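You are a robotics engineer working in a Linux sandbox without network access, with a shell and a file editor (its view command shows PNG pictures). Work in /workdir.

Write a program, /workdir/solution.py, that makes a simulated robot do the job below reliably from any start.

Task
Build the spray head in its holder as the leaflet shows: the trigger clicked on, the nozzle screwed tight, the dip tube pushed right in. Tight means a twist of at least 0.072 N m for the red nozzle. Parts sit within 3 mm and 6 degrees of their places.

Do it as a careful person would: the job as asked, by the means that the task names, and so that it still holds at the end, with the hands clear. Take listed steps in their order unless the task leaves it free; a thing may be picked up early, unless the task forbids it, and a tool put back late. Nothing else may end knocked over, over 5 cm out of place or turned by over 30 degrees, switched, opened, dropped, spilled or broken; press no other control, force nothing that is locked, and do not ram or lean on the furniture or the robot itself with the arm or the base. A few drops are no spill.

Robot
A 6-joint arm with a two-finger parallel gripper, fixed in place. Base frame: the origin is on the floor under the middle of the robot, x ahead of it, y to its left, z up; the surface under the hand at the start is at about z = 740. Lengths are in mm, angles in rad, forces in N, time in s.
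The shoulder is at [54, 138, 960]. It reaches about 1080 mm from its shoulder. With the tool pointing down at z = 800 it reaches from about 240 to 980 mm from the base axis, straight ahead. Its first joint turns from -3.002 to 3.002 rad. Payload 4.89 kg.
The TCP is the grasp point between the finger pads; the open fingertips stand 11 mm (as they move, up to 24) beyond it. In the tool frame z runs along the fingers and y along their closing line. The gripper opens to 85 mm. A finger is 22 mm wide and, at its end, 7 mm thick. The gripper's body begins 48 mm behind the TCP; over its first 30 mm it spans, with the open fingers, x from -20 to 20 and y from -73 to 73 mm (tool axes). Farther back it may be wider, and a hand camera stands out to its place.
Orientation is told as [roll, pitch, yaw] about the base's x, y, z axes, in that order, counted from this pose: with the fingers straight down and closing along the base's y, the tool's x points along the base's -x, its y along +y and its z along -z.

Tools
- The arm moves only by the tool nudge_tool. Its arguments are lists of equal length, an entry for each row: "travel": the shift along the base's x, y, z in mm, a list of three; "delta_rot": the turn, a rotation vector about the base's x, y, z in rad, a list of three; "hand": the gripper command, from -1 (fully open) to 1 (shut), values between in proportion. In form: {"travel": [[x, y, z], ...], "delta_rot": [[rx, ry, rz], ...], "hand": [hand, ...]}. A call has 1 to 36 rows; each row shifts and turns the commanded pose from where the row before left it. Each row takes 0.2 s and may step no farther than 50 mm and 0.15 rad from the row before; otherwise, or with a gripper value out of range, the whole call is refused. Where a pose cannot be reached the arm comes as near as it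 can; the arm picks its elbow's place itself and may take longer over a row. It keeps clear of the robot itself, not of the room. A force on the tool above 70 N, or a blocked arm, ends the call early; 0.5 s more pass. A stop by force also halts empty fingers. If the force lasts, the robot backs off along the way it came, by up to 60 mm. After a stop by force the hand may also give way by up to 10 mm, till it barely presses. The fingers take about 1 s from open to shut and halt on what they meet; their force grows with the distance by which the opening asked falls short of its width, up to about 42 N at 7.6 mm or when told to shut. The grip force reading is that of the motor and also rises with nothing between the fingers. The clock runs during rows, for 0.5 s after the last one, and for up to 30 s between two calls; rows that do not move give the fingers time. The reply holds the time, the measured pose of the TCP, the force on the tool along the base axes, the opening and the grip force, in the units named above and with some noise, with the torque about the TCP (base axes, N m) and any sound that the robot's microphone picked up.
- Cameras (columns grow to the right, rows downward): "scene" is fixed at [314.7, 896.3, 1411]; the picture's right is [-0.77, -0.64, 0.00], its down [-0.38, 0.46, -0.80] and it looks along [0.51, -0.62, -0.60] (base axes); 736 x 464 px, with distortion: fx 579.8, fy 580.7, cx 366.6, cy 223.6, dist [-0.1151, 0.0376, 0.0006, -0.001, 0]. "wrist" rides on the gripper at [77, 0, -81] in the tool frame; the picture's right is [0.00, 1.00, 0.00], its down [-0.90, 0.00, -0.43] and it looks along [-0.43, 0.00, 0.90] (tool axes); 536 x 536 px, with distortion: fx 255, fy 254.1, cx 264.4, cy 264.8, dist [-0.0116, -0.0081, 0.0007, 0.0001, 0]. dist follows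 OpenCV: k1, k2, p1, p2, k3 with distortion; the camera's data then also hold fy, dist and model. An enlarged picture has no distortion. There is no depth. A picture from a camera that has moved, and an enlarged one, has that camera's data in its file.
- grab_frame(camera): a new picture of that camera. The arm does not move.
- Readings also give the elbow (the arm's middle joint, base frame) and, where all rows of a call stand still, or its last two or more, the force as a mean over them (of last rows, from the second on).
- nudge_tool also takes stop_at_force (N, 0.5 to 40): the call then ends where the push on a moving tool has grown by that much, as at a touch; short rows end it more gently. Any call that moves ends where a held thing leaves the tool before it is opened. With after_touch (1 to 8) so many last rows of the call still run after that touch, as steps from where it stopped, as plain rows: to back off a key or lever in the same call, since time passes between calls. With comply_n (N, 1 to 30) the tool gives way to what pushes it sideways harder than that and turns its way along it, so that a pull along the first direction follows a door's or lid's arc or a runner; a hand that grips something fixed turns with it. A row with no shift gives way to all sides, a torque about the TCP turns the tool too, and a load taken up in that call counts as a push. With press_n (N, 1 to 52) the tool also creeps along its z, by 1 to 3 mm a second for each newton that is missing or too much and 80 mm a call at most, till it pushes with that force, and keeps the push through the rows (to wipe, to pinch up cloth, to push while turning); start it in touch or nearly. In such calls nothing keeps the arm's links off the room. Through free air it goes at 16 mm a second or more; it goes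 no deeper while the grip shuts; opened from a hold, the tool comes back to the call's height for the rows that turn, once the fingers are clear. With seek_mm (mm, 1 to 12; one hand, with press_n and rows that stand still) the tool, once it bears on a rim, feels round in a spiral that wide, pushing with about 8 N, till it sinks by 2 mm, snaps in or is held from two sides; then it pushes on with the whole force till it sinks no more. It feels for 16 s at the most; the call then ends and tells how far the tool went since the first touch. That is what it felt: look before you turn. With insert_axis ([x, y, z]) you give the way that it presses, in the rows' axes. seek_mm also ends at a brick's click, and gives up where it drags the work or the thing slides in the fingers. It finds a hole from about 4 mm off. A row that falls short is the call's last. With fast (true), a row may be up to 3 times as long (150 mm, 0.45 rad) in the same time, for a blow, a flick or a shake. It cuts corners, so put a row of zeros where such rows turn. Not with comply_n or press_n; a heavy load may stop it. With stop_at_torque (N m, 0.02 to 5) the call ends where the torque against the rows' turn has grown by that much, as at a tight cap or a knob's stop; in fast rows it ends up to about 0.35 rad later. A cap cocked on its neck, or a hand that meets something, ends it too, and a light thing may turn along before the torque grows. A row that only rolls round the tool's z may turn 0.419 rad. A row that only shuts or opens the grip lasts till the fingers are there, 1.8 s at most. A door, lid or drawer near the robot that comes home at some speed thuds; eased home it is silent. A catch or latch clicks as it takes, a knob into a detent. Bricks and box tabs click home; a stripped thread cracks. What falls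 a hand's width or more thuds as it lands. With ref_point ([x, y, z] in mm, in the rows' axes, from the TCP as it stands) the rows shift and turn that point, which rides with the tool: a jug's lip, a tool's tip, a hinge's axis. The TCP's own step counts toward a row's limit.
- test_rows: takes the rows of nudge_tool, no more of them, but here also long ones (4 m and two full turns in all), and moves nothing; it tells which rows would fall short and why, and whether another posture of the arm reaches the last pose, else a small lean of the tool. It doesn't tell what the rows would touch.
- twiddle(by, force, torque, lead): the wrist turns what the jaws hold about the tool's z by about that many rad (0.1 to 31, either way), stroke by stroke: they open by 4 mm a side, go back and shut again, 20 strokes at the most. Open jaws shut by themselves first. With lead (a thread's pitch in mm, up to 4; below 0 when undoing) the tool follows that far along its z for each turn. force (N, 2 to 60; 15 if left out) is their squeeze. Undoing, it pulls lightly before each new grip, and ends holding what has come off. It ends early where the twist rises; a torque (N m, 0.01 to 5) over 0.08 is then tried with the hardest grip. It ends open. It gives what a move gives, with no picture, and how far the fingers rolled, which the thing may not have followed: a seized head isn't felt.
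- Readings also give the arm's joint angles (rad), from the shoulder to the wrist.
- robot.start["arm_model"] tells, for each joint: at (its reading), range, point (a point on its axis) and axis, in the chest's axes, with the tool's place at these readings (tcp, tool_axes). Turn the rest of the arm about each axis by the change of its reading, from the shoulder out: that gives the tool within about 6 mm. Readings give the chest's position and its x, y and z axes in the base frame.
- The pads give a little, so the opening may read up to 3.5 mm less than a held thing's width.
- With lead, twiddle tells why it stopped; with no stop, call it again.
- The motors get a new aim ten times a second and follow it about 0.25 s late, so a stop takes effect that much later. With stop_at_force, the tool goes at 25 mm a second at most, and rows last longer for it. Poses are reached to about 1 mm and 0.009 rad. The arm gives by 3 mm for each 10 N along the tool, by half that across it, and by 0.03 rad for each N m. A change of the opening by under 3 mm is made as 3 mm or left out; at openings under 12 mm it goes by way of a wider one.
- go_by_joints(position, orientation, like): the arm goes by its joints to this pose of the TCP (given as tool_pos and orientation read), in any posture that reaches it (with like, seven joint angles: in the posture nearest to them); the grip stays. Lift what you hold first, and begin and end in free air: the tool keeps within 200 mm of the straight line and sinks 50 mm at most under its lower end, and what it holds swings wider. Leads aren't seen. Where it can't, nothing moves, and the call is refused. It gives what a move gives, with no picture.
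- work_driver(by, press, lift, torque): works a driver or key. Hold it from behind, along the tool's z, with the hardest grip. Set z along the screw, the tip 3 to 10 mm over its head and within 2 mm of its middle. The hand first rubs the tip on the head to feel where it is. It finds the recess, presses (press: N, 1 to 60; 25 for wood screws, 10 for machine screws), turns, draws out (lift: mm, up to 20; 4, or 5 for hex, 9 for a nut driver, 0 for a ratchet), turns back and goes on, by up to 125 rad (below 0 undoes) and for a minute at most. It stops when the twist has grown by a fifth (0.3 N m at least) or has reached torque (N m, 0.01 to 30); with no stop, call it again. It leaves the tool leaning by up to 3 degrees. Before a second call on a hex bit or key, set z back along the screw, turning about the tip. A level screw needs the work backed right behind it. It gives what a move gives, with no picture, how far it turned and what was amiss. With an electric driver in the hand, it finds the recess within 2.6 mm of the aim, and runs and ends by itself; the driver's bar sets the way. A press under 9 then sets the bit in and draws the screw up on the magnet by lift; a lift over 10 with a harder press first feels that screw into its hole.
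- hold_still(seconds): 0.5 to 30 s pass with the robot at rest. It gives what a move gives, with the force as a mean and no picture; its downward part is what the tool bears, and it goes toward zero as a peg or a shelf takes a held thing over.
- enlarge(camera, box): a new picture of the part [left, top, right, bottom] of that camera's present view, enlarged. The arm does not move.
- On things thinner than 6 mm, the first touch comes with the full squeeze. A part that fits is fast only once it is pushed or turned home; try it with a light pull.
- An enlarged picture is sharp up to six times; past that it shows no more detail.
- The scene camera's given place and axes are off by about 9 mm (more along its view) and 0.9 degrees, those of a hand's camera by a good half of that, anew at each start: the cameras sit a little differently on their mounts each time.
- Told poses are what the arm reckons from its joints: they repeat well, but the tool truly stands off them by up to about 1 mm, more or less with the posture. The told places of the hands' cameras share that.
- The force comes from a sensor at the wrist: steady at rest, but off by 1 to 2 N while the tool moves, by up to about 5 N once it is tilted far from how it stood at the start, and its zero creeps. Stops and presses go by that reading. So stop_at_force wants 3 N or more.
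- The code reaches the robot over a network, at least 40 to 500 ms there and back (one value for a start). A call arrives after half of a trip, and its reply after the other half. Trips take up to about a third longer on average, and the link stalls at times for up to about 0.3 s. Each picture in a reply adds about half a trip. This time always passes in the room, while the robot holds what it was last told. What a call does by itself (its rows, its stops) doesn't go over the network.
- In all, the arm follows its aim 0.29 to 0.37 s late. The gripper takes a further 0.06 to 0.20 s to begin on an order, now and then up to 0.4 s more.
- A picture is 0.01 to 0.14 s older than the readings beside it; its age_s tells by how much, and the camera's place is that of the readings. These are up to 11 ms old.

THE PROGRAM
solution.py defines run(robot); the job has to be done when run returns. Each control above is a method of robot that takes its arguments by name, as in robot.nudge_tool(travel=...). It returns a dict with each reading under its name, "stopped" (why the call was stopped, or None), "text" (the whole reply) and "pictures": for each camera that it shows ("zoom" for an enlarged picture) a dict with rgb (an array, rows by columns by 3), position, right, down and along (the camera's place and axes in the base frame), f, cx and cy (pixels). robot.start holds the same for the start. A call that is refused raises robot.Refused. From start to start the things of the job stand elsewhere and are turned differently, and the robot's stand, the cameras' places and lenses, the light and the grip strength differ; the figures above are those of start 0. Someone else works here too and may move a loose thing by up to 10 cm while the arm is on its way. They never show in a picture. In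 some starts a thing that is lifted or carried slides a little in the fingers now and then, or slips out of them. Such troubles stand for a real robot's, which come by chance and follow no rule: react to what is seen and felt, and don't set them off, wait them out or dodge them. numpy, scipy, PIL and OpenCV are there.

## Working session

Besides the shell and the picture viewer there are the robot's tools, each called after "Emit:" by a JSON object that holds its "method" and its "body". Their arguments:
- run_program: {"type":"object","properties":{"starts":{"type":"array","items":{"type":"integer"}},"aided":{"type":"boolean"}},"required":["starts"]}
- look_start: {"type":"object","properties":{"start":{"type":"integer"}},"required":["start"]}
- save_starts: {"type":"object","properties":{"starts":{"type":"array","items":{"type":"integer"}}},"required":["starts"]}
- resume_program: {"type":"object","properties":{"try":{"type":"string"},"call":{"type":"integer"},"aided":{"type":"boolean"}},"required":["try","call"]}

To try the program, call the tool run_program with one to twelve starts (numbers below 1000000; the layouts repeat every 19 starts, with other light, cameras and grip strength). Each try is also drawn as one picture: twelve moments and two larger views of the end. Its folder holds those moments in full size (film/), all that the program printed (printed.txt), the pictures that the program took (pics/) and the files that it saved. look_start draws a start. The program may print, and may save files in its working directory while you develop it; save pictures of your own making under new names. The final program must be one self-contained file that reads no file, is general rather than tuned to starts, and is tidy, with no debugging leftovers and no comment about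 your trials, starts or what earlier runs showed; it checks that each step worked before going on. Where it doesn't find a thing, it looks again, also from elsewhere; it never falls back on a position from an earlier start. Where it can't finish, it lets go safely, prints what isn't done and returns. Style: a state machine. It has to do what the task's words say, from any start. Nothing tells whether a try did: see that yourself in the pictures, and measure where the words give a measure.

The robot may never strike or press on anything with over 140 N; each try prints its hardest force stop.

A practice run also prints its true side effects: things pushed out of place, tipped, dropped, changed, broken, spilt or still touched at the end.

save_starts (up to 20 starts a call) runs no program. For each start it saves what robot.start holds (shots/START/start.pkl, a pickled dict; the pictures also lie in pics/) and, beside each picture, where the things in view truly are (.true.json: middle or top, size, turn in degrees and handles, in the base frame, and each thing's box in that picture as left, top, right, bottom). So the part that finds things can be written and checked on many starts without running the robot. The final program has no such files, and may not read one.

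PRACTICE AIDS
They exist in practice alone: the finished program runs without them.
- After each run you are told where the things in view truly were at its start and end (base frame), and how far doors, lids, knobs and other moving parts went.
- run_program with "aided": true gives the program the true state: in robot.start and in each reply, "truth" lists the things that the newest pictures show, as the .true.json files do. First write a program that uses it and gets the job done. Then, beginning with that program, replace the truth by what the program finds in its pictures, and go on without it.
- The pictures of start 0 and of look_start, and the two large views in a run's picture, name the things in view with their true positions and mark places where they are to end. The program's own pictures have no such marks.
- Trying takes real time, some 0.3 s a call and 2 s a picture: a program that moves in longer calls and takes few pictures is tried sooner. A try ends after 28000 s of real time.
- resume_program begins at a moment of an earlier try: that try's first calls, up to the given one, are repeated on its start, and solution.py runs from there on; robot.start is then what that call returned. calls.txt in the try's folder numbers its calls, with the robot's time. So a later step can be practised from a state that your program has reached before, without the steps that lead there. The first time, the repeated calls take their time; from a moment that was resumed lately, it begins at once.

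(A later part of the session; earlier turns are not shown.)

```bash
cd /workdir; grep -v '#DBG' src/b_fit.py
```

```text
# ---------------------------------------------------------------- pictures and outline fitting

CAMERA_ON_HAND = shift(77, 0, -80.6) @ turn(0, -np.arcsin(0.4302), 0) @ turn(0, 0, np.pi / 2)
Fit = namedtuple("Fit", "pose support")


def camera_pose(picture):
    u, _, vt = np.linalg.svd(np.array([picture["right"], picture["down"], picture["along"]]).T)
    T = shift(*picture["position"])
    T[:3, :3] = u @ vt
    return T


def paint(canvas, polygons):
    for polygon in polygons:
        cv2.fillConvexPoly(canvas, np.round(polygon * 16).astype(np.int32), 1, shift=4)
    return canvas


def grown(mask, pixels):
    size = 2 * round(pixels) + 1
    return cv2.dilate(mask, cv2.getStructuringElement(cv2.MORPH_ELLIPSE, (size, size)))


class View:
    """An enlarged picture of the wrist camera, which sits at mount in the hand's frame."""

    def __init__(self, picture, mount, width):
        self.hand = camera_pose(picture) @ inv(CAMERA_ON_HAND)
        self.camera = self.hand @ mount
        self.eye = self.camera[:3, 3]
        self.rgb = np.asarray(picture["rgb"])
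        self.f, self.centre = picture["f"], np.array([picture["cx"], picture["cy"]])
        self.size = np.array(self.rgb.shape[1::-1])
        self.tones = cv2.GaussianBlur(np.sqrt(self.rgb.astype(np.float32) + 4), (0, 0), 0.9)
        self.fingers = fingers(width)
        self.blockers = [(self.fingers, self.hand)]
        self.focus = None
        self.strengths = {}

    def in_frame(self, frame):
        """The same picture, with this frame in place of the base frame."""
        view, back = copy(self), inv(frame)
        view.hand, view.camera, view.eye = back @ self.hand, back @ self.camera, apply(back, self.eye)
        view.blockers = [(shape, back @ pose) for shape, pose in self.blockers]
        return view

    def project(self, points):
        q = (np.asarray(points) - self.eye) @ self.camera[:3, :3]
        return self.centre + self.f * q[..., :2] / np.maximum(q[..., 2:], 1)

    def shows(self, pixels, border=3):
        return ((pixels > border) & (pixels < self.size - 1 - border)).all(-1)

    def sees(self, points):
        """Which points are in the picture with none of the blockers in front of them."""
        seen = self.shows(self.project(points))
        for other, where in self.blockers:
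            seen[seen] = ~other.hides(apply(inv(where), points[seen]), apply(inv(where), self.eye), 0.15)
        return seen

    def on_level(self, pixels, z):
        """The points at height z that these pixels show."""
        flat = (np.asarray(pixels, float) - self.centre) / self.f
        rays = flat @ self.camera[:3, :2].T + self.camera[:3, 2]
        return self.eye + rays * (z - self.eye[2]) / rays[..., 2:]

    def scale(self, point):
        """Pixels per mm at a point."""
        return self.f / ((point - self.eye) @ self.camera[:3, 2])

    @property
    def board_scale(self):
        return self.scale(self.on_level(self.size / 2, BOARD_Z))

    def covered(self, polygons, margin):
        """Which pixels lie in these polygons, or within a margin (mm) of them."""
        return grown(paint(np.zeros(self.size[::-1], np.uint8), polygons), margin * self.board_scale) > 0

    def outlines(self, shape, pose):
        """The solids of a shape as polygons in the picture."""
        return [cv2.convexHull(self.project(apply(pose, solid)).clip(-2e4, 2e4).astype(np.float32))[:, 0]
                for solid in shape.solids]

    def edges(self, shape, pose, count):
        """About count visible edge points of a shape (within the focus): places, pixels and normals in the picture."""
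        samples = []
        for middle, radius in [self.focus] if self.focus else [(shape.middle, shape.radius)] + shape.ends:
            step = max(14 * radius / count, 3 / self.scale(apply(pose, middle)))
            points, along = shape.edges(apply(inv(pose), self.eye), step)
            samples.append(np.c_[points, along][norm(points - middle, axis=1) <= radius])
        samples = np.concatenate(samples)
        points, along = apply(pose, samples[:, :3]), samples[:, 3:] @ pose[:3, :3].T
        pixels, keep = self.project(points), self.sees(points)
        normals = unit(self.project(points + 0.01 * along) - pixels + 1e-9)[:, ::-1] * (1, -1)
        return points[keep], pixels[keep], normals[keep]

    def edge_strength(self, blur):
        """Edge strength (0 to 255) for each of eight directions, spread over blur pixels."""
        if blur in self.strengths:
            return self.strengths[blur]
        smooth = cv2.GaussianBlur(self.tones, (0, 0), max(0.5, blur / 2))
        gx, gy = (cv2.Sobel(smooth, -1, *order, scale=max(1, blur / 2) / 4) for order in ((1, 0), (0, 1)))
        xx, xy, yy = (gx * gx).sum(2), (gx * gy).sum(2), (gy * gy).sum(2)
        maps = []
        for a in np.arange(8) * np.pi / 8:
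            c, s = np.float32([np.cos(a), np.sin(a)])
            across, lengthwise = c * c * xx + 2 * c * s * xy + s * s * yy, s * s * xx - 2 * c * s * xy + c * c * yy
            g = np.sqrt(np.maximum(across - 2 * lengthwise, 0))
            maps.append(np.uint8(cv2.GaussianBlur(255 * g / (g + 0.35), (0, 0), max(0.5, blur / 3))))
        self.strengths[blur] = np.array(maps)
        return self.strengths[blur]

    def nearest_edges(self, pixels, normals, reach):
        """For each pixel: the offset along its normal to the likeliest edge, and that edge's weight."""
        steps = np.arange(-reach - 1.5, reach + 1.6, 0.5)
        profile = 0
        for side in (-1.5, 0, 1.5):
            line = (pixels + side * normals[:, ::-1] * (1, -1))[:, None] + steps[:, None] * normals[:, None]
            profile = profile + cv2.remap(self.tones, line.astype(np.float32), None, cv2.INTER_CUBIC,
                                          borderMode=cv2.BORDER_REPLICATE) / 3
        slope = norm(profile[:, 2:] - profile[:, :-2], axis=2)
        before, here, after, steps = slope[:, :-2], slope[:, 1:-1], slope[:, 2:], steps[2:-2]
        peak = (here >= before) & (here > after)
        best = np.where(peak, np.minimum(here, 0.8) * np.exp(-0.5 * (steps / (0.6 * reach)) ** 2), 0).argmax(1)
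        before, here, after, peak = (m[np.arange(len(best)), best] for m in (before, here, after, peak))
        offset = steps[best] + peak * 0.25 * (before - after) / np.minimum(before - 2 * here + after, -1e-6)
        return offset, peak * np.clip((here - 0.07) / 0.25, 0, 1)


def direction_bins(normals):
    return np.round(np.arctan2(normals[:, 1], normals[:, 0]) * 8 / np.pi).astype(int) % 8


def nudged(pose, pivot, change):
    return shift(*(pivot + change[:3])) @ turn(*change[3:]) @ shift(*-pivot) @ pose


def pixel_motion(view, points, pivot):
    """How the pixels of points move with each of the six pose changes: (n, 2, 6)."""
    moves = [np.broadcast_to(axis, points.shape) for axis in np.eye(3)]
    moves += [np.cross(axis, points - pivot) for axis in np.eye(3)]
    return np.stack([view.project(points + 1e-3 * m) - view.project(points) for m in moves], -1) * 1e3


def search(shots, pose, spread, rounds=3):
    """The pose, within about spread (three shifts, three turns), whose edges match the pictures best."""
    spread, random = np.array(spread, float), np.random.default_rng(0)
    for _ in range(rounds):
        pivot = apply(pose, shots[0][1].middle)
        changes = np.r_[np.zeros((1, 6)), random.uniform(-1, 1, (3000, 6)) * spread]
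        scores = np.zeros(len(changes))
        for view, shape in shots:
            points, pixels, normals = view.edges(shape, pose, 160)
            if len(points) == 0:
                continue
            maps = view.edge_strength(int(np.clip(spread[:3].max() * view.scale(pivot) / 6 + 0.5, 1, 10)))
            moved = np.round(pixels[..., None] + pixel_motion(view, points, pivot) @ changes.T).astype(int)
            u, v = moved[:, 0].clip(0, view.size[0] - 1), moved[:, 1].clip(0, view.size[1] - 1)
            scores += maps[direction_bins(normals)[:, None], v, u].sum(0)
        pose = nudged(pose, pivot, changes[scores.argmax()])
        spread = spread * 0.4
    return pose


def refine(shots, pose, spread, reaches=(7, 5, 3, 2.5), count=450):
    """Least-squares fit of the edges, held to the first pose by spread; support is the share that match."""
    stiffness = np.diag(1 / np.maximum(spread, 1e-5) ** 2) * 30
    total, support = np.zeros(6), 0.0
    for reach in reaches:
        pivot, rows = apply(pose, shots[0][1].middle), []
        for view, shape in shots:
            points, pixels, normals = view.edges(shape, pose, count)
            if len(points):
                slopes = (pixel_motion(view, points, pivot) * normals[..., None]).sum(1)
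                rows.append(np.c_[(slopes, *view.nearest_edges(pixels, normals, reach))])
        if not rows:
            return Fit(pose, 0.0)
        rows = np.concatenate(rows)
        slopes, offsets, weights, change = rows[:, :6], rows[:, 6], rows[:, 7], np.zeros(6)
        for width in np.array([0.8, 0.5, 0.4, 0.3, 0.3, 0.3]) * reach:
            robust = weights / (1 + ((offsets - slopes @ change) / width) ** 2)
            change = np.linalg.solve(slopes.T * robust @ slopes + stiffness,
                                     slopes.T * robust @ offsets - stiffness @ total)
        pose, total = nudged(pose, pivot, change), total + change
        support = np.mean(np.minimum(2 * weights, 1) * (abs(offsets - slopes @ change) < 1.5))
    return Fit(pose, support)


def locate(shots, pose, spread, lengthwise=0):
    """Search, then refine. shots are (view, shape) pairs that share the pose.

    A long thing is also tried farther along itself, by up to lengthwise.
    """
    fit = refine(shots, search(shots, pose, spread), spread)
    if not (lengthwise and shots[0][1].ends):
        return fit
    slid = best_fit(refine(shots, fit.pose @ shift(0, 0, along), np.zeros(6), (3,), 150)
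                    for along in range(-lengthwise, lengthwise + 1, 2))
    return best_fit([fit, locate(shots, slid.pose, np.minimum(spread, (2, 2, 2, 0.03, 0.03, 0.02)))])


def best_fit(fits):
    return max(fits, key=lambda fit: fit.support)


class Blob:
    """The patch of a mask that lies nearest to a point's place in a picture. It may go on into the unsure pixels."""

    COMPASS = np.array([np.cos(np.arange(8) * np.pi / 4), np.sin(np.arange(8) * np.pi / 4)])

    def __init__(self, view, mask, unsure, point):
        self.view, self.scale = view, view.scale(point)
        solid = 1 - grown(np.uint8(mask < 0.6), 0.25 * self.scale)
        solid = 1 - grown(1 - grown(solid, 2 * self.scale), 1.6 * self.scale)
        distance = cv2.distanceTransform(1 - solid, cv2.DIST_L2, 3).clip(0, view.size.max()) / self.scale
        self.outside = np.sqrt(np.where(unsure, distance.clip(0, 1), distance) + 1) - 1
        self.outside[[0, -1]] = self.outside[:, [0, -1]] = 1
        count, labels, stats, middles = cv2.connectedComponentsWithStats(solid)
        weights = stats[:, 4] / (norm(middles - view.project(point), axis=1) + 10 * self.scale) ** 2
        pixels = np.argwhere(labels == 1 + weights[1:].argmax())[:, ::-1] if count > 1 else view.size[None] / 2
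        self.extents = (pixels @ self.COMPASS).max(0)

    def misfit(self, points):
        """How far sets of points stick out of the mask, and how much of the patch they leave unfilled."""
        pixels = self.view.project(points)
        u, v = np.moveaxis(pixels.clip(0, self.view.size - 1).astype(int), -1, 0)
        unfilled = (self.extents - (pixels @ self.COMPASS).max(-2)).clip(0) / self.scale
        return self.outside[v, u].mean(-1) + 0.25 * (np.sqrt(unfilled + 1) - 1).mean(-1)


def carve(blobs, shape, point, stances, is_round):
    """Poses near a point, in any attitude, at which a shape matches the blobs; the best first, and no two alike."""
    random, skin = np.random.default_rng(0), shape.landmarks - shape.middle

    def misfit(middles, turns):
        points = middles[:, None] + skin @ turns.transpose(0, 2, 1)
        return sum(blob.misfit(points) for blob in blobs) + 0.05 * (TABLE_Z - points[..., 2].min(1)).clip(0)

    middles = point + random.uniform(-1, 1, (6000, 3)) * (8 + shape.radius / 4)
    turns = Rotation.from_quat(random.normal(size=(6000, 4))).as_matrix()
    turns[::2] = Rotation.from_rotvec(random.uniform(-np.pi, np.pi, (3000, 1)) * UP).as_matrix()
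    turns[::2] = turns[::2] @ random.choice(stances, 3000)[:, :3, :3]
    misfits = misfit(middles, turns)
    for spread, count in zip(0.4 * 0.84 ** np.arange(20), [120, 120, 90, 90, 60, 60] + [35] * 14):
        best, size = np.argsort(misfits)[:count], 30 * count
        changes = random.normal(0, spread, (size, 6)) * random.random((size, 1)) * (np.arange(size) % 30 > 0)[:, None]
        middles = middles[best].repeat(30, 0) + changes[:, :3] * (10 + shape.radius / 2)
        turns = Rotation.from_rotvec(changes[:, 3:]).as_matrix() @ turns[best].repeat(30, 0)
        misfits = misfit(middles, turns)
        best = misfits.reshape(count, 30).argmin(1) + 30 * np.arange(count)
        middles, turns, misfits = middles[best], turns[best], misfits[best]
    poses, axes = [], slice(2 * is_round, 3)
    for k in np.argsort(misfits):
        pose = np.r_[np.c_[turns[k], middles[k] - turns[k] @ shape.middle], [(0, 0, 0, 1)]]
        if all(norm((pose - other)[:3, axes]) > 0.4 or norm(apply(pose - other, shape.middle)) > 5 for other in poses):
            poses.append(pose)
    return poses
```

```bash
cd /workdir; grep -v '#DBG' src/c_world.py
```

```text
# ---------------------------------------------------------------- finding things by colour

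# Redness and greenness (logarithmic), counted from the board's blue.
HUES = [("blue", -0.7, 0), ("board", 0, 0), ("grey", 0.29, 0), ("table", 0.58, 0.04), ("wood", 0.95, 0.08),
        ("orange", 1.5, 0.18), ("red", 1.45, -0.48), ("green", -0.5, 0.55), ("green", 0.05, 0.24)]

UPRIGHT, LYING, UPSIDE_DOWN = (turn(0, pitch, 0) for pitch in (0, np.pi / 2, np.pi))
ON_SIDE = [turn(np.pi / 2, 0, 0), turn(-np.pi / 2, 0, 0)]
ON_BELLY = turn(0, 0.367, 0)

# hues: a thing's colour, and that of its last solid if it differs; stances: how it can be put down;
# postures: how else it may be found; turns: how many headings are tried; score: the least match of its colour.
Kind = namedtuple("Kind", "hues stances postures turns is_round score")
KINDS = {
    "holder": Kind(["grey"], [UPRIGHT], [], 48, False, 0.4),
    "body": Kind(["grey", "green"], [UPRIGHT, turn(0, -np.pi / 2, 0)] + ON_SIDE, [], 36, False, 0.3),
    "trigger": Kind(["green"], [ON_BELLY, turn(0, np.pi + 0.2, 0)] + ON_SIDE, [UPRIGHT], 36, False, 0.3),
    "tube": Kind(["grey"], [turn(0, np.pi / 2 - 0.026, 0)], [], 120, True, 0.3),
    "nozzle": Kind(["red"], [UPRIGHT, LYING], [UPSIDE_DOWN], 16, True, 0.4),
    "piston": Kind(["blue"], [UPRIGHT, LYING], [UPSIDE_DOWN], 16, True, 0.4),
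    "pin": Kind(["orange"], [UPRIGHT, LYING], [], 16, True, 0.35),
    "spring": Kind(["grey"], [UPRIGHT, LYING], [], 16, True, 0.25),
}
PLAN = np.stack(np.mgrid[150:1300:4, -500:1100:4], -1).astype(float)


def log_colours(rgb):
    return np.log(cv2.GaussianBlur(rgb.astype(np.float32), (0, 0), 0.8) + 4)


def hue_masks(rgb, balance, hues):
    r, g, b = (log_colours(rgb) - balance).transpose(2, 0, 1)
    nearest = np.argmin([(r - b - red) ** 2 + (g - (r + b) / 2 - green) ** 2 for _, red, green in HUES], 0)
    return [np.float32([name == hue for name, _, _ in HUES])[nearest] for hue in hues]


def plan_points(z):
    return np.dstack([PLAN, np.full(PLAN.shape[:2], z)])


def match_plan(plan, patches, z):
    """Where on the plan a pattern of weighted rectangles fits best: pose and score."""
    best = Fit(None, -np.inf)
    for yaw in np.radians(np.arange(-30, 31, 2)):
        local = apply(turn(0, 0, -yaw), np.dstack([*np.mgrid[-360:361:4, -360:361:4], np.zeros((181, 181))]))
        kernel = sum(weight * (abs(local[..., 0] - np.mean(x)) < np.ptp(x) / 2) * (abs(local[..., 1]) < half)
                     for x, half, weight in patches)
        scores = cv2.filter2D(plan, -1, kernel / kernel.clip(0).sum(), borderType=cv2.BORDER_CONSTANT)
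        if scores.max() > best.support:
            best = Fit(placed((*PLAN.reshape(-1, 2)[scores.argmax()], z), yaw), scores.max())
    return best


def board_in_scene(picture):
    """The board's rough pose: a blue rectangle of its size in the scene camera's picture, less green than the arm."""
    points = apply(inv(camera_pose(picture)), plan_points(BOARD_Z).reshape(-1, 3))
    lens = np.array([[picture["f"], 0, picture["cx"]], [0, picture["fy"], picture["cy"]], [0, 0, 1]])
    pixels = cv2.projectPoints(points, np.zeros(3), np.zeros(3), lens, np.array(picture["dist"]))[0]
    logs = cv2.remap(log_colours(picture["rgb"]), pixels.reshape(PLAN.shape).astype(np.float32), None, cv2.INTER_LINEAR)
    seen, tints = logs.all(2), logs @ np.array([(-1, 0, 1), (-0.5, 1, -0.5)]).T
    blueness, greenness = (tints - np.median(tints[seen], 0)).transpose(2, 0, 1)
    plan = seen * np.minimum(10 * (blueness - 0.25), 0.5 - 40 * greenness).clip(-1, 1)
    return match_plan(plan, [((-134, 134), 309, 1)], BOARD_Z)


def match_silhouette(view, masks, shape, pose, zoom):
    """Slides a silhouette over the masks (given at this zoom) to where it fits best nearby."""
    middle = apply(pose, shape.middle)
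    scale = view.scale(middle) * zoom
    polygons, play = [p * zoom for p in view.outlines(shape, pose)], round(shape.radius * scale)
    gap, rim = play / 20, play / 20 + 3 * scale
    corner = np.floor(np.concatenate(polygons).min(0) - rim - 2)
    size = (np.concatenate(polygons).max(0) + rim + 3 - corner).astype(int)
    inside = paint(np.zeros(size[::-1], np.float32), [p - corner for p in polygons])
    depths = [norm(apply(pose, solid.mean(0)) - view.eye) for solid in shape.solids]
    before = paint(np.zeros_like(inside), [p - corner for p, depth in zip(polygons, depths) if depth < depths[-1]])
    last = paint(np.zeros_like(inside), [polygons[-1] - corner]) * (1 - before)
    ring, scores = grown(inside, rim) - grown(inside, gap), 0
    for mask, area in zip(masks, [inside - last, last] if len(masks) > 1 else [inside]):
        window = cv2.warpAffine(mask, np.c_[np.eye(2), play - corner], (size + 2 * play).tolist())
        scores += cv2.matchTemplate(window, area / inside.sum() - 1.5 * ring / ring.sum(), cv2.TM_CCORR)
    _, score, _, at = cv2.minMaxLoc(scores)
    found = view.on_level(view.project(middle) + (np.array(at) - play) / zoom, middle[2])
    return Fit(shift(*(found - middle)) @ pose, score)


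# ---------------------------------------------------------------- what stands where

class World:
    """The poses of the things, as last seen."""

    def __init__(self):
        self.poses = {}
        self.balance = np.zeros(3)
        self.mirages = []   # places where a closer look did not find a thing
        self.snags = []     # hand poses at which a grip has failed or a shove was tried
        self.riders = {}

    def put(self, name, pose):
        """Sets a thing's pose, and with it the poses of the parts built on it."""
        self.poses[name] = pose
        for rider, (base, relative) in self.riders.items():
            if base == name:
                self.put(rider, pose @ relative)

    def mount(self, name, base, pose):
        self.riders[name] = base, inv(self.poses[base]) @ pose
        self.put(name, pose)

    def forget(self, name):
        for lost in [name] + (list(self.riders) if name == "holder" else []):
            self.poses.pop(lost, None)

    def dismiss(self, name, point):
        """Forgets a thing, and notes that looking for it at this point led nowhere."""
        self.mirages.append((name, point))
        self.forget(name)

    def snags_at(self, hand):
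        """How often about this hand pose has been tried before."""
        return sum(norm((hand - snag)[:3, 3]) < 8 and norm((hand - snag)[:3, :3]) < 0.3 for snag in self.snags)

    def middle(self, name):
        return apply(self.poses[name], SHAPES[name].middle)

    def distance(self, a, b):
        """The gap between two things, seen from above."""
        first, second = (apply(self.poses[name], SHAPES[name].skin[::3])[:, :2] for name in (a, b))
        return cKDTree(first).query(second)[0].min()

    def beyond_board(self, points):
        return (abs(apply(inv(self.poses["board"]), points)[..., :2]) - (135, 310)).max(-1)

    def from_table_edge(self, point):
        """How far a point is from the edge of the table, which runs close by the board on the robot's side."""
        return apply(inv(self.poses["board"]), point)[0] + 180

    def in_workplace(self, point):
        return self.beyond_board(point) < 160 and self.from_table_edge(point) > -10

    def ground(self, points, overhang=0.0):
        return np.where(self.beyond_board(points) < overhang, BOARD_Z, TABLE_Z)

    def standing(self, name, stance, point):
        """The pose of a thing that rests in this stance with its middle over a point."""
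        shape = SHAPES[name]
        pose = shift(point[0], point[1], 0) @ stance @ shift(*-shape.middle)
        return shift(0, 0, self.ground(point, shape.radius / 4) - apply(pose, shape.corners)[:, 2].min()) @ pose

    def grounded(self, view, name, pose):
        """A pose, slid along the line of sight until the thing rests on the board or the table."""
        shape = SHAPES[name]
        middle = apply(pose, shape.middle)
        drop = apply(pose, shape.corners)[:, 2].min() - self.ground(middle, shape.radius / 4)
        return shift(*(view.on_level(view.project(middle), middle[2] - drop) - middle)) @ pose

    def height(self, name, pose):
        """How far a thing at this pose floats above the board or the table."""
        corners = apply(pose, SHAPES[name].corners)
        return (corners[:, 2] - self.ground(corners)).min()

    def unlikeliness(self, name, pose):
        height = self.height(name, pose)
        return 0.1 * max(0, -height - 1.5) + 0.01 * np.clip(height - 2.5, 0, 5)

    def learn_fixtures(self, views):
        """Takes the colour balance, the board's pose and the leaflet's from pictures of the whole workplace."""
        points = plan_points(BOARD_Z - 4)
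        pixels = [view.project(points).astype(np.float32) for view in views]
        nearest = np.argmin([abs(p - view.size / 2).max(-1) for p, view in zip(pixels, views)], 0)
        layers = [cv2.remap(view.rgb, p, None, cv2.INTER_LINEAR) for p, view in zip(pixels, views)]
        mosaic = np.choose(nearest[..., None], layers)
        seen = mosaic.any(2)
        self.balance = np.median(log_colours(mosaic)[seen & (self.beyond_board(points) < -20)], 0)
        blue, grey = hue_masks(mosaic, self.balance, ["board", "grey"])
        board = match_plan(seen * blue, [((-134, 134), 309, 1)], BOARD_Z)
        if board.support < 0.5:
            raise Setback("the board is not in view")
        leaflet = match_plan(seen * grey, [((0, 24), 210, 1), ((-24, 0), 210, -1)], TABLE_Z)
        for name, rough in (("board", board), ("leaflet", leaflet)):
            if rough.support > 0.4:
                shots = [(view, SHAPES[name]) for view in views]
                self.poses[name] = locate(shots, rough.pose, (12, 30, 0, 0, 0, 0.06)).pose

    def cover(self, view, names):
        """The pixels that show the fingers or one of these things; of the board, only what is fixed on it."""
        polygons = view.outlines(view.fingers, view.hand)
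        for name in self.poses.keys() & names:
            polygons += view.outlines(SHAPES[name], self.poses[name])[name == "board":]
        return view.covered(polygons, 2)

    def unsure(self, view, name):
        """The pixels where colour tells nothing about a thing, for they show something of the same colour."""
        alike = {other for other, kind in KINDS.items() if set(kind.hues) & set(KINDS[name].hues)}
        return self.cover(view, alike - {name, "holder"} | {"leaflet"})

    def masks(self, view, name):
        """The pixels of a thing's colours that no other known thing accounts for."""
        hues, scale = KINDS[name].hues, view.board_scale
        masks = hue_masks(view.rgb, self.balance, hues)
        grey = cv2.cvtColor(view.rgb, cv2.COLOR_RGB2GRAY)
        around = cv2.medianBlur(grey, 2 * round(min(16 * scale, 100)) + 1)
        patches = grown(1 - grown(1 - masks[0], 0.6 * max(scale, 1)), 0.6 * max(scale, 1))
        if name == "spring":  # it mirrors its surroundings, but is dark between its coils
            masks = [np.maximum(masks[0], np.float32(0.5) * (grey < 0.7 * around))]
        if hues[0] == "grey":  # the rims of coloured things make thin grey lines
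            masks[0] = np.where(self.cover(view, self.poses.keys() - {name, "holder"}), patches, masks[0])
        sure = ~self.unsure(view, name)
        masks = [mask * sure for mask in masks]
        if hues[0] == "grey" and name != "holder" and "holder" in self.poses:  # what lies on it is brighter
            holder = view.covered(view.outlines(SHAPES["holder"], self.poses["holder"]), 2)
            if holder.any():
                masks[0][holder & (grey < 1.5 * np.minimum(around, 1.3 * np.median(grey[holder])))] = 0
        return masks

    def spot(self, view, name):
        """Rough poses at which the picture's colours look like this thing, the best first."""
        kind, shape, scale = KINDS[name], SHAPES[name], view.board_scale
        zoom = min(1, max(0.7, 25 / shape.radius) / scale)
        masks = [cv2.warpAffine(cv2.GaussianBlur(mask, (0, 0), 0.4 / zoom), np.eye(2, 3) * zoom,
                                (view.size * zoom).astype(int).tolist()) for mask in self.masks(view, name)]
        thickness = np.ptp(shape.corners, axis=0).min() * scale * zoom
        density = cv2.GaussianBlur(masks[-1], (0, 0), 0.3 * thickness)
        peaks = (density >= grown(density, thickness)) & (density > kind.score)
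        found, tried = [], []
        for peak in cv2.connectedComponentsWithStats(peaks.astype(np.uint8))[3][1:] / zoom:
            point = view.on_level(peak, BOARD_Z + 8)
            if (not self.in_workplace(point) or not view.shows(peak, 5 * scale)
                    or any(norm(point - other) < shape.radius / 2 for other in tried)):
                continue
            tried.append(point)
            for stance in kind.stances + kind.postures:
                turns = 1 if kind.is_round and abs(stance[2, 2]) > 0.9 else kind.turns
                fits = [match_silhouette(view, masks, shape, self.standing(name, turn(0, 0, yaw) @ stance, point), zoom)
                        for yaw in np.arange(turns) * 2 * np.pi / turns]
                found += [Fit(self.grounded(view, name, fit.pose), fit.support) for k, fit in enumerate(fits)
                          if fit.support >= max(fits[k - 1].support, fits[(k + 1) % turns].support, kind.score)]
        return found

    def perch(self, name, views):
        """The point above the holder at which these pictures agree on showing a thing's colour, or None."""
        points, votes = apply(self.poses["holder"], np.mgrid[-130:111:2, -60:61:2, 26:130:2].reshape(3, -1).T), 0
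        for view in views:
            u, v = view.project(points).clip(0, view.size - 1).astype(int).T
            votes += (self.masks(view, name)[-1] > 0.6)[v, u] + 0.5 * self.unsure(view, name)[v, u]
        points = points[votes > len(views) - 1]
        return np.median(points, 0) if len(points) > 30 else None

    @staticmethod
    def settle(name, views, rough):
        """Fits a thing's edges, from a rough pose, in those pictures that show it."""
        shape = SHAPES[name]
        shots = [(view, shape) for view in views if view.shows(view.project(apply(rough, shape.corners))).mean() > 0.2]
        if not shots:
            return Fit(rough, 0.0)
        stereo = max(norm(view.eye - shots[0][0].eye) for view, _ in shots) > 50
        depth, tilt = (12, 0.17) if stereo and name in ("trigger", "tube") else (0, 0)
        reach = 3 + shape.radius / 15
        return locate(shots, rough, (reach, reach, depth, tilt, tilt, 2 * np.pi / KINDS[name].turns), 24)

    def examine(self, name, views, point):
        """The fit of a thing near a point in close pictures from several sides, however it may lie."""
        kind, shape, shots = KINDS[name], SHAPES[name], [(view, SHAPES[name]) for view in views]
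        rough = sorted(self.spot(views[0], name), key=lambda fit: -fit.support)
        rough = [fit.pose for fit in rough if norm(apply(fit.pose, shape.middle) - point) < 20][:3]
        fits = [self.settle(name, views, pose) for pose in rough + [self.poses[name]]]
        if name == "holder":
            return best_fit(fits)
        blobs = [Blob(view, sum(self.masks(view, name)), self.unsure(view, name), point) for view in views]
        poses = carve(blobs, shape, point, kind.stances + kind.postures, kind.is_round)[:5]
        poses += [fit.pose for fit in sorted(fits, key=lambda fit: -fit.support)[:2]]
        fits = [locate(shots, pose, (2, 2, 3, 0.1, 0.1, 0.1), 8) for pose in poses]
        lengths = np.array([sum(len(view.edges(shape, fit.pose, 450)[0]) for view in views) for fit in fits]) + 1
        rated = [(fit.support - 0.35) * length / lengths.mean() - self.unlikeliness(name, fit.pose)
                 - 0.7 * np.mean([blob.misfit(apply(fit.pose, shape.landmarks)) for blob in blobs])
                 for fit, length in zip(fits, lengths)]
        best = fits[np.argmax(rated)]
        return Fit(self.levelled(name, shots, best.pose), best.support)

    def scan(self, views, names):
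        """Looks for these things, and forgets those that have gone from where the pictures show."""
        for name in names:
            rough = sorted((fit for view in views for fit in self.spot(view, name)),
                           key=lambda fit: self.doubt(name, fit.pose) - fit.support)[:5]
            fits = [self.settle(name, views, fit.pose) for fit in rough]
            least = 0.35 if "grey" in KINDS[name].hues else 0.15
            rated = [(fit.support + first.support - self.doubt(name, fit.pose), k)
                     for k, (fit, first) in enumerate(zip(fits, rough))
                     if fit.support > least and self.in_workplace(apply(fit.pose, SHAPES[name].middle))]
            if rated:
                self.put(name, fits[max(rated)[1]].pose)
            elif name in self.poses:
                corners = apply(self.poses[name], SHAPES[name].corners)
                if any(view.sees(corners).all() for view in views):
                    self.forget(name)

    def doubt(self, name, pose):
        """Grows with the distance from the board, and each time that a closer look found no such thing there."""
        middle = apply(pose, SHAPES[name].middle)
        misses = sum(other == name and norm((middle - point)[:2]) < 20 for other, point in self.mirages)
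        return 0.3 * misses + 0.005 * np.clip(self.beyond_board(middle) - 25, 0, 80)

    def recheck(self, view, name):
        """Makes sure that a thing is still in its place, or looks for it in the same picture."""
        pose, shape = self.poses[name], SHAPES[name]
        inside = view.covered(view.outlines(shape, pose), 0)
        if (sum(self.masks(view, name)) * inside).sum() < 0.9 * KINDS[name].score * inside.sum() \
                or self.settle(name, [view], pose).support < 0.55:
            self.scan([view], [name])

    def presence(self, shots, name, pose):
        """How surely these shots show a thing at this pose, by its colour and by its edges: from 0 to 1."""
        colours, edges = [], []
        for view, shape in shots:
            skin = apply(pose, shape.skin)
            u, v = view.project(skin[view.sees(skin)]).round().astype(int).T
            colours += list(sum(hue_masks(view.rgb, self.balance, KINDS[name].hues))[v, u])
            _, pixels, normals = view.edges(shape, pose, 300)
            u, v = pixels.round().astype(int).T
            edges += list(view.edge_strength(2)[direction_bins(normals), v, u] / 255)
        return min(sum(values) / max(len(values), 20) for values in (colours, edges))

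    def levelled(self, name, shots, pose):
        """A pose, put exactly into the stance that it is close to, and onto the ground if it is close to that."""
        kind, sunk = KINDS[name], 0
        stances = [UPRIGHT, LYING, UPSIDE_DOWN] if kind.is_round else kind.stances
        for stance in stances if name not in ("trigger", "tube") else []:
            if kind.is_round:
                target = unit(pose[:3, 2] * (1, 1, 0) + 1e-9) if stance is LYING else stance[:3, 2]
                now = pose[:3, 2]
            else:
                target, now = UP, pose[:3, :3] @ stance[2, :3]
            if angle_between(now, target) < (0.17 if name == "spring" else 0.06):
                pose = nudged(pose, apply(pose, SHAPES[name].middle), np.r_[0, 0, 0, np.cross(now, target)])
                sunk = 3.5
        height = self.height(name, pose)
        if -sunk < height < 3.5:
            return refine(shots, raised(pose, -height), (2, 2, 0, 0, 0, 0.05)).pose
        return refine(shots, pose, (2, 2, 2, 0, 0, 0.05)).pose
```

View /workdir/runs/047_start241/film.png

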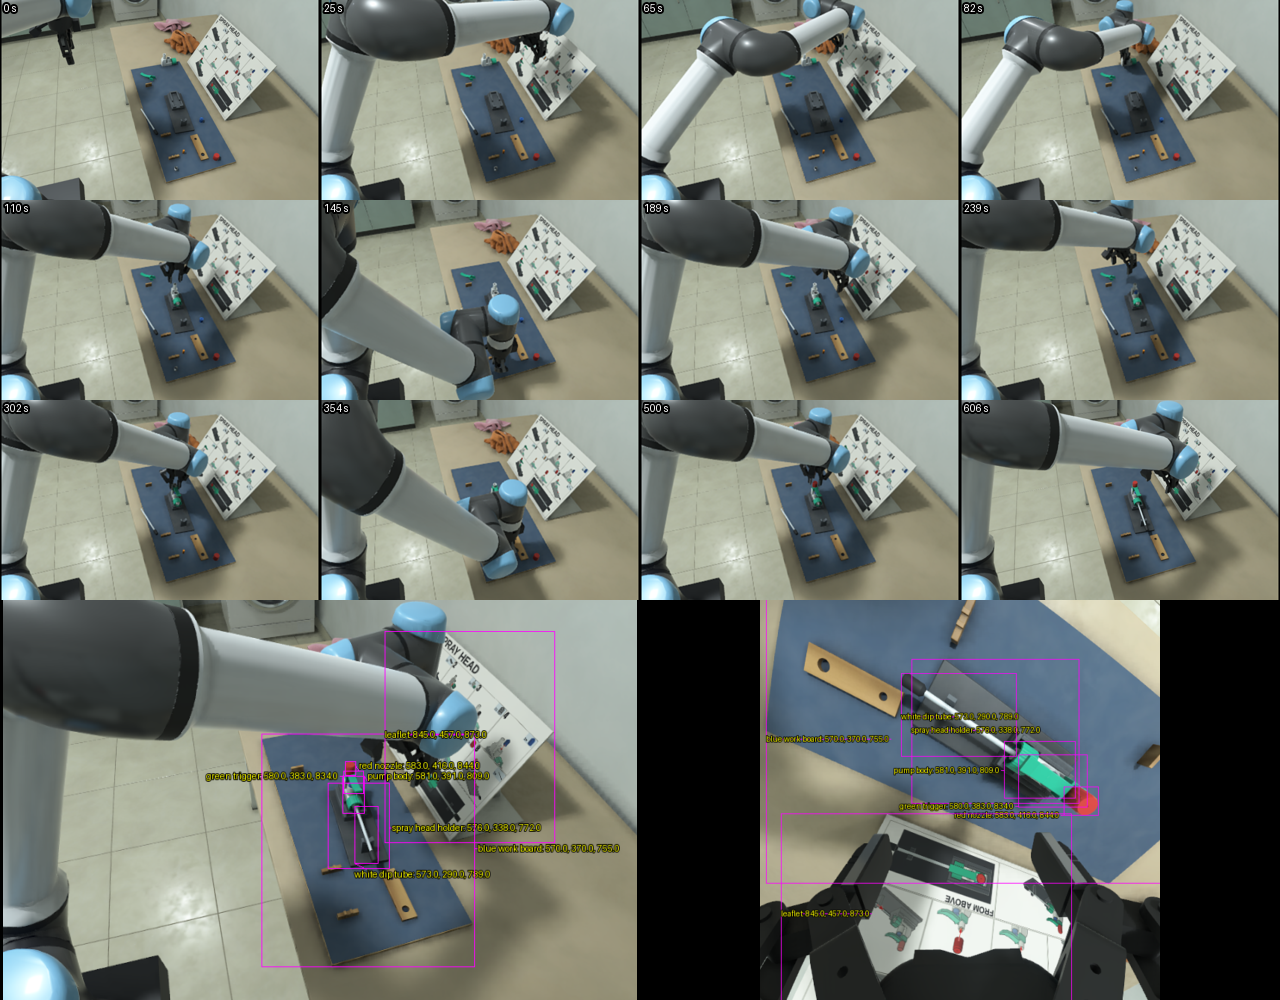

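```bash
cd /workdir; ls runs/047_start241 | head -80; ls runs/047_start241/film; ls data dev pics | head -120
```

```text
calls.txt
debug.txt
film
film.png
log.pkl
ov001_25_holder.jpg
ov002_32_body.jpg
ov003_35_confirmbody.jpg
ov004_41_handbody.jpg
ov005_44_handbody.jpg
ov006_45_confirmholder.jpg
ov007_58_afterbody.jpg
ov008_65_spring.jpg
ov009_68_confirmspring.jpg
ov010_70_confirmspring.jpg
ov011_76_handspring.jpg
ov012_79_handspring.jpg
ov013_80_confirmbody.jpg
ov014_92_afterspring.jpg
ov015_99_piston.jpg
ov016_102_confirmpiston.jpg
ov017_108_handpiston.jpg
ov018_111_handpiston.jpg
ov019_112_confirmbody.jpg
ov020_125_afterpiston.jpg
ov021_132_trigger.jpg
ov022_135_confirmtrigger.jpg
ov023_137_confirmtrigger.jpg
ov024_143_handtrigger.jpg
ov025_147_handtrigger.jpg
ov026_148_confirmbody.jpg
ov027_170_aftertrigger.jpg
ov028_177_pin.jpg
ov029_180_confirmpin.jpg
ov030_186_handpin.jpg
ov031_189_handpin.jpg
ov032_190_confirmbody.jpg
ov033_203_afterpin.jpg
ov034_210_nozzle.jpg
ov035_213_confirmnozzle.jpg
ov036_219_handnozzle.jpg
ov037_222_handnozzle.jpg
ov038_223_confirmbody.jpg
ov039_237_afternozzle.jpg
ov040_244_tube.jpg
ov041_247_confirmtube.jpg
ov042_254_handtube.jpg
ov043_258_handtube.jpg
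ov044_259_confirmholder.jpg
ov045_281_aftertube.jpg
pics
printed.txt
solution.py
states.pkl
00_0s.png
01_25s.png
02_65s.png
03_82s.png
04_110s.png
05_145s.png
06_189s.png
07_239s.png
08_302s.png
09_354s.png
10_500s.png
11_606s.png
data:
body_016s21_31.pkl
body_016s23_31.pkl
body_016s6_31.pkl
body_022s39_31.pkl
body_022s41_31.pkl
body_022s41_57.pkl
body_022s42_31.pkl
body_022s43_31.pkl
body_022s44_31.pkl
body_022s45_31.pkl
body_022s45_54.pkl
body_022s46_33.pkl
body_022s47_31.pkl
body_022s48_31.pkl
body_022s49_31.pkl
body_023s39_31.pkl
body_023s41_31.pkl
body_023s42_31.pkl
body_023s46_33.pkl
body_023s47_31.pkl
body_023s50_31.pkl
body_023s51_31.pkl
body_023s52_31.pkl
body_023s52_54.pkl
body_023s53_31.pkl
body_023s54_31.pkl
body_023s55_31.pkl
body_023s56_31.pkl
body_024s39_31.pkl
body_024s41_31.pkl
body_024s52_31.pkl
body_024s52_54.pkl
body_024s54_31.pkl
body_024s55_31.pkl
body_024s57_31.pkl
body_024s58_31.pkl
body_024s59_31.pkl
body_025s60_103.pkl
body_025s60_130.pkl
body_025s60_44.pkl
body_025s60_90.pkl
body_025s61_31.pkl
body_025s61_55.pkl
body_025s62_31.pkl
body_025s62_76.pkl
body_025s63_104.pkl
body_025s63_112.pkl
body_025s63_120.pkl
body_025s63_128.pkl
body_025s63_136.pkl
body_025s63_144.pkl
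body_025s63_152.pkl
body_025s63_160.pkl
body_025s63_31.pkl
body_025s63_90.pkl
body_025s64_31.pkl
body_025s64_56.pkl
body_025s64_86.pkl
body_025s65_33.pkl
body_025s66_31.pkl
body_025s67_31.pkl
body_025s68_31.pkl
body_025s68_77.pkl
body_025s69_101.pkl
body_025s69_109.pkl
body_025s69_117.pkl
body_025s69_125.pkl
body_025s69_133.pkl
body_025s69_141.pkl
body_025s69_149.pkl
body_025s69_157.pkl
body_025s69_31.pkl
body_025s69_53.pkl
body_025s69_61.pkl
body_025s69_69.pkl
body_025s69_77.pkl
body_025s69_85.pkl
body_025s69_93.pkl
body_027s70_31.pkl
body_027s71_105.pkl
body_027s71_130.pkl
body_027s71_31.pkl
body_027s71_54.pkl
body_027s71_78.pkl
body_027s72_31.pkl
body_027s72_72.pkl
body_027s73_31.pkl
body_027s74_31.pkl
body_027s75_31.pkl
body_027s76_31.pkl
body_027s76_53.pkl
body_027s76_78.pkl
body_027s77_31.pkl
body_027s83_31.pkl
body_027s83_54.pkl
body_027s84_105.pkl
body_027s84_33.pkl
body_027s84_57.pkl
body_027s84_80.pkl
body_028s78_31.pkl
body_028s79_31.pkl
body_028s80_31.pkl
body_028s81_31.pkl
body_028s82_31.pkl
body_028s85_31.pkl
body_028s86_31.pkl
body_028s87_31.pkl
body_028s88_31.pkl
body_028s89_31.pkl
body_028s90_31.pkl
body_028s90_56.pkl
body_028s91_117.pkl
body_028s91_139.pkl
body_028s91_161.pkl
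body_028s91_176.pkl
body_028s91_199.pkl
body_028s91_222.pkl
body_028s91_265.pkl
body_028s91_31.pkl
```

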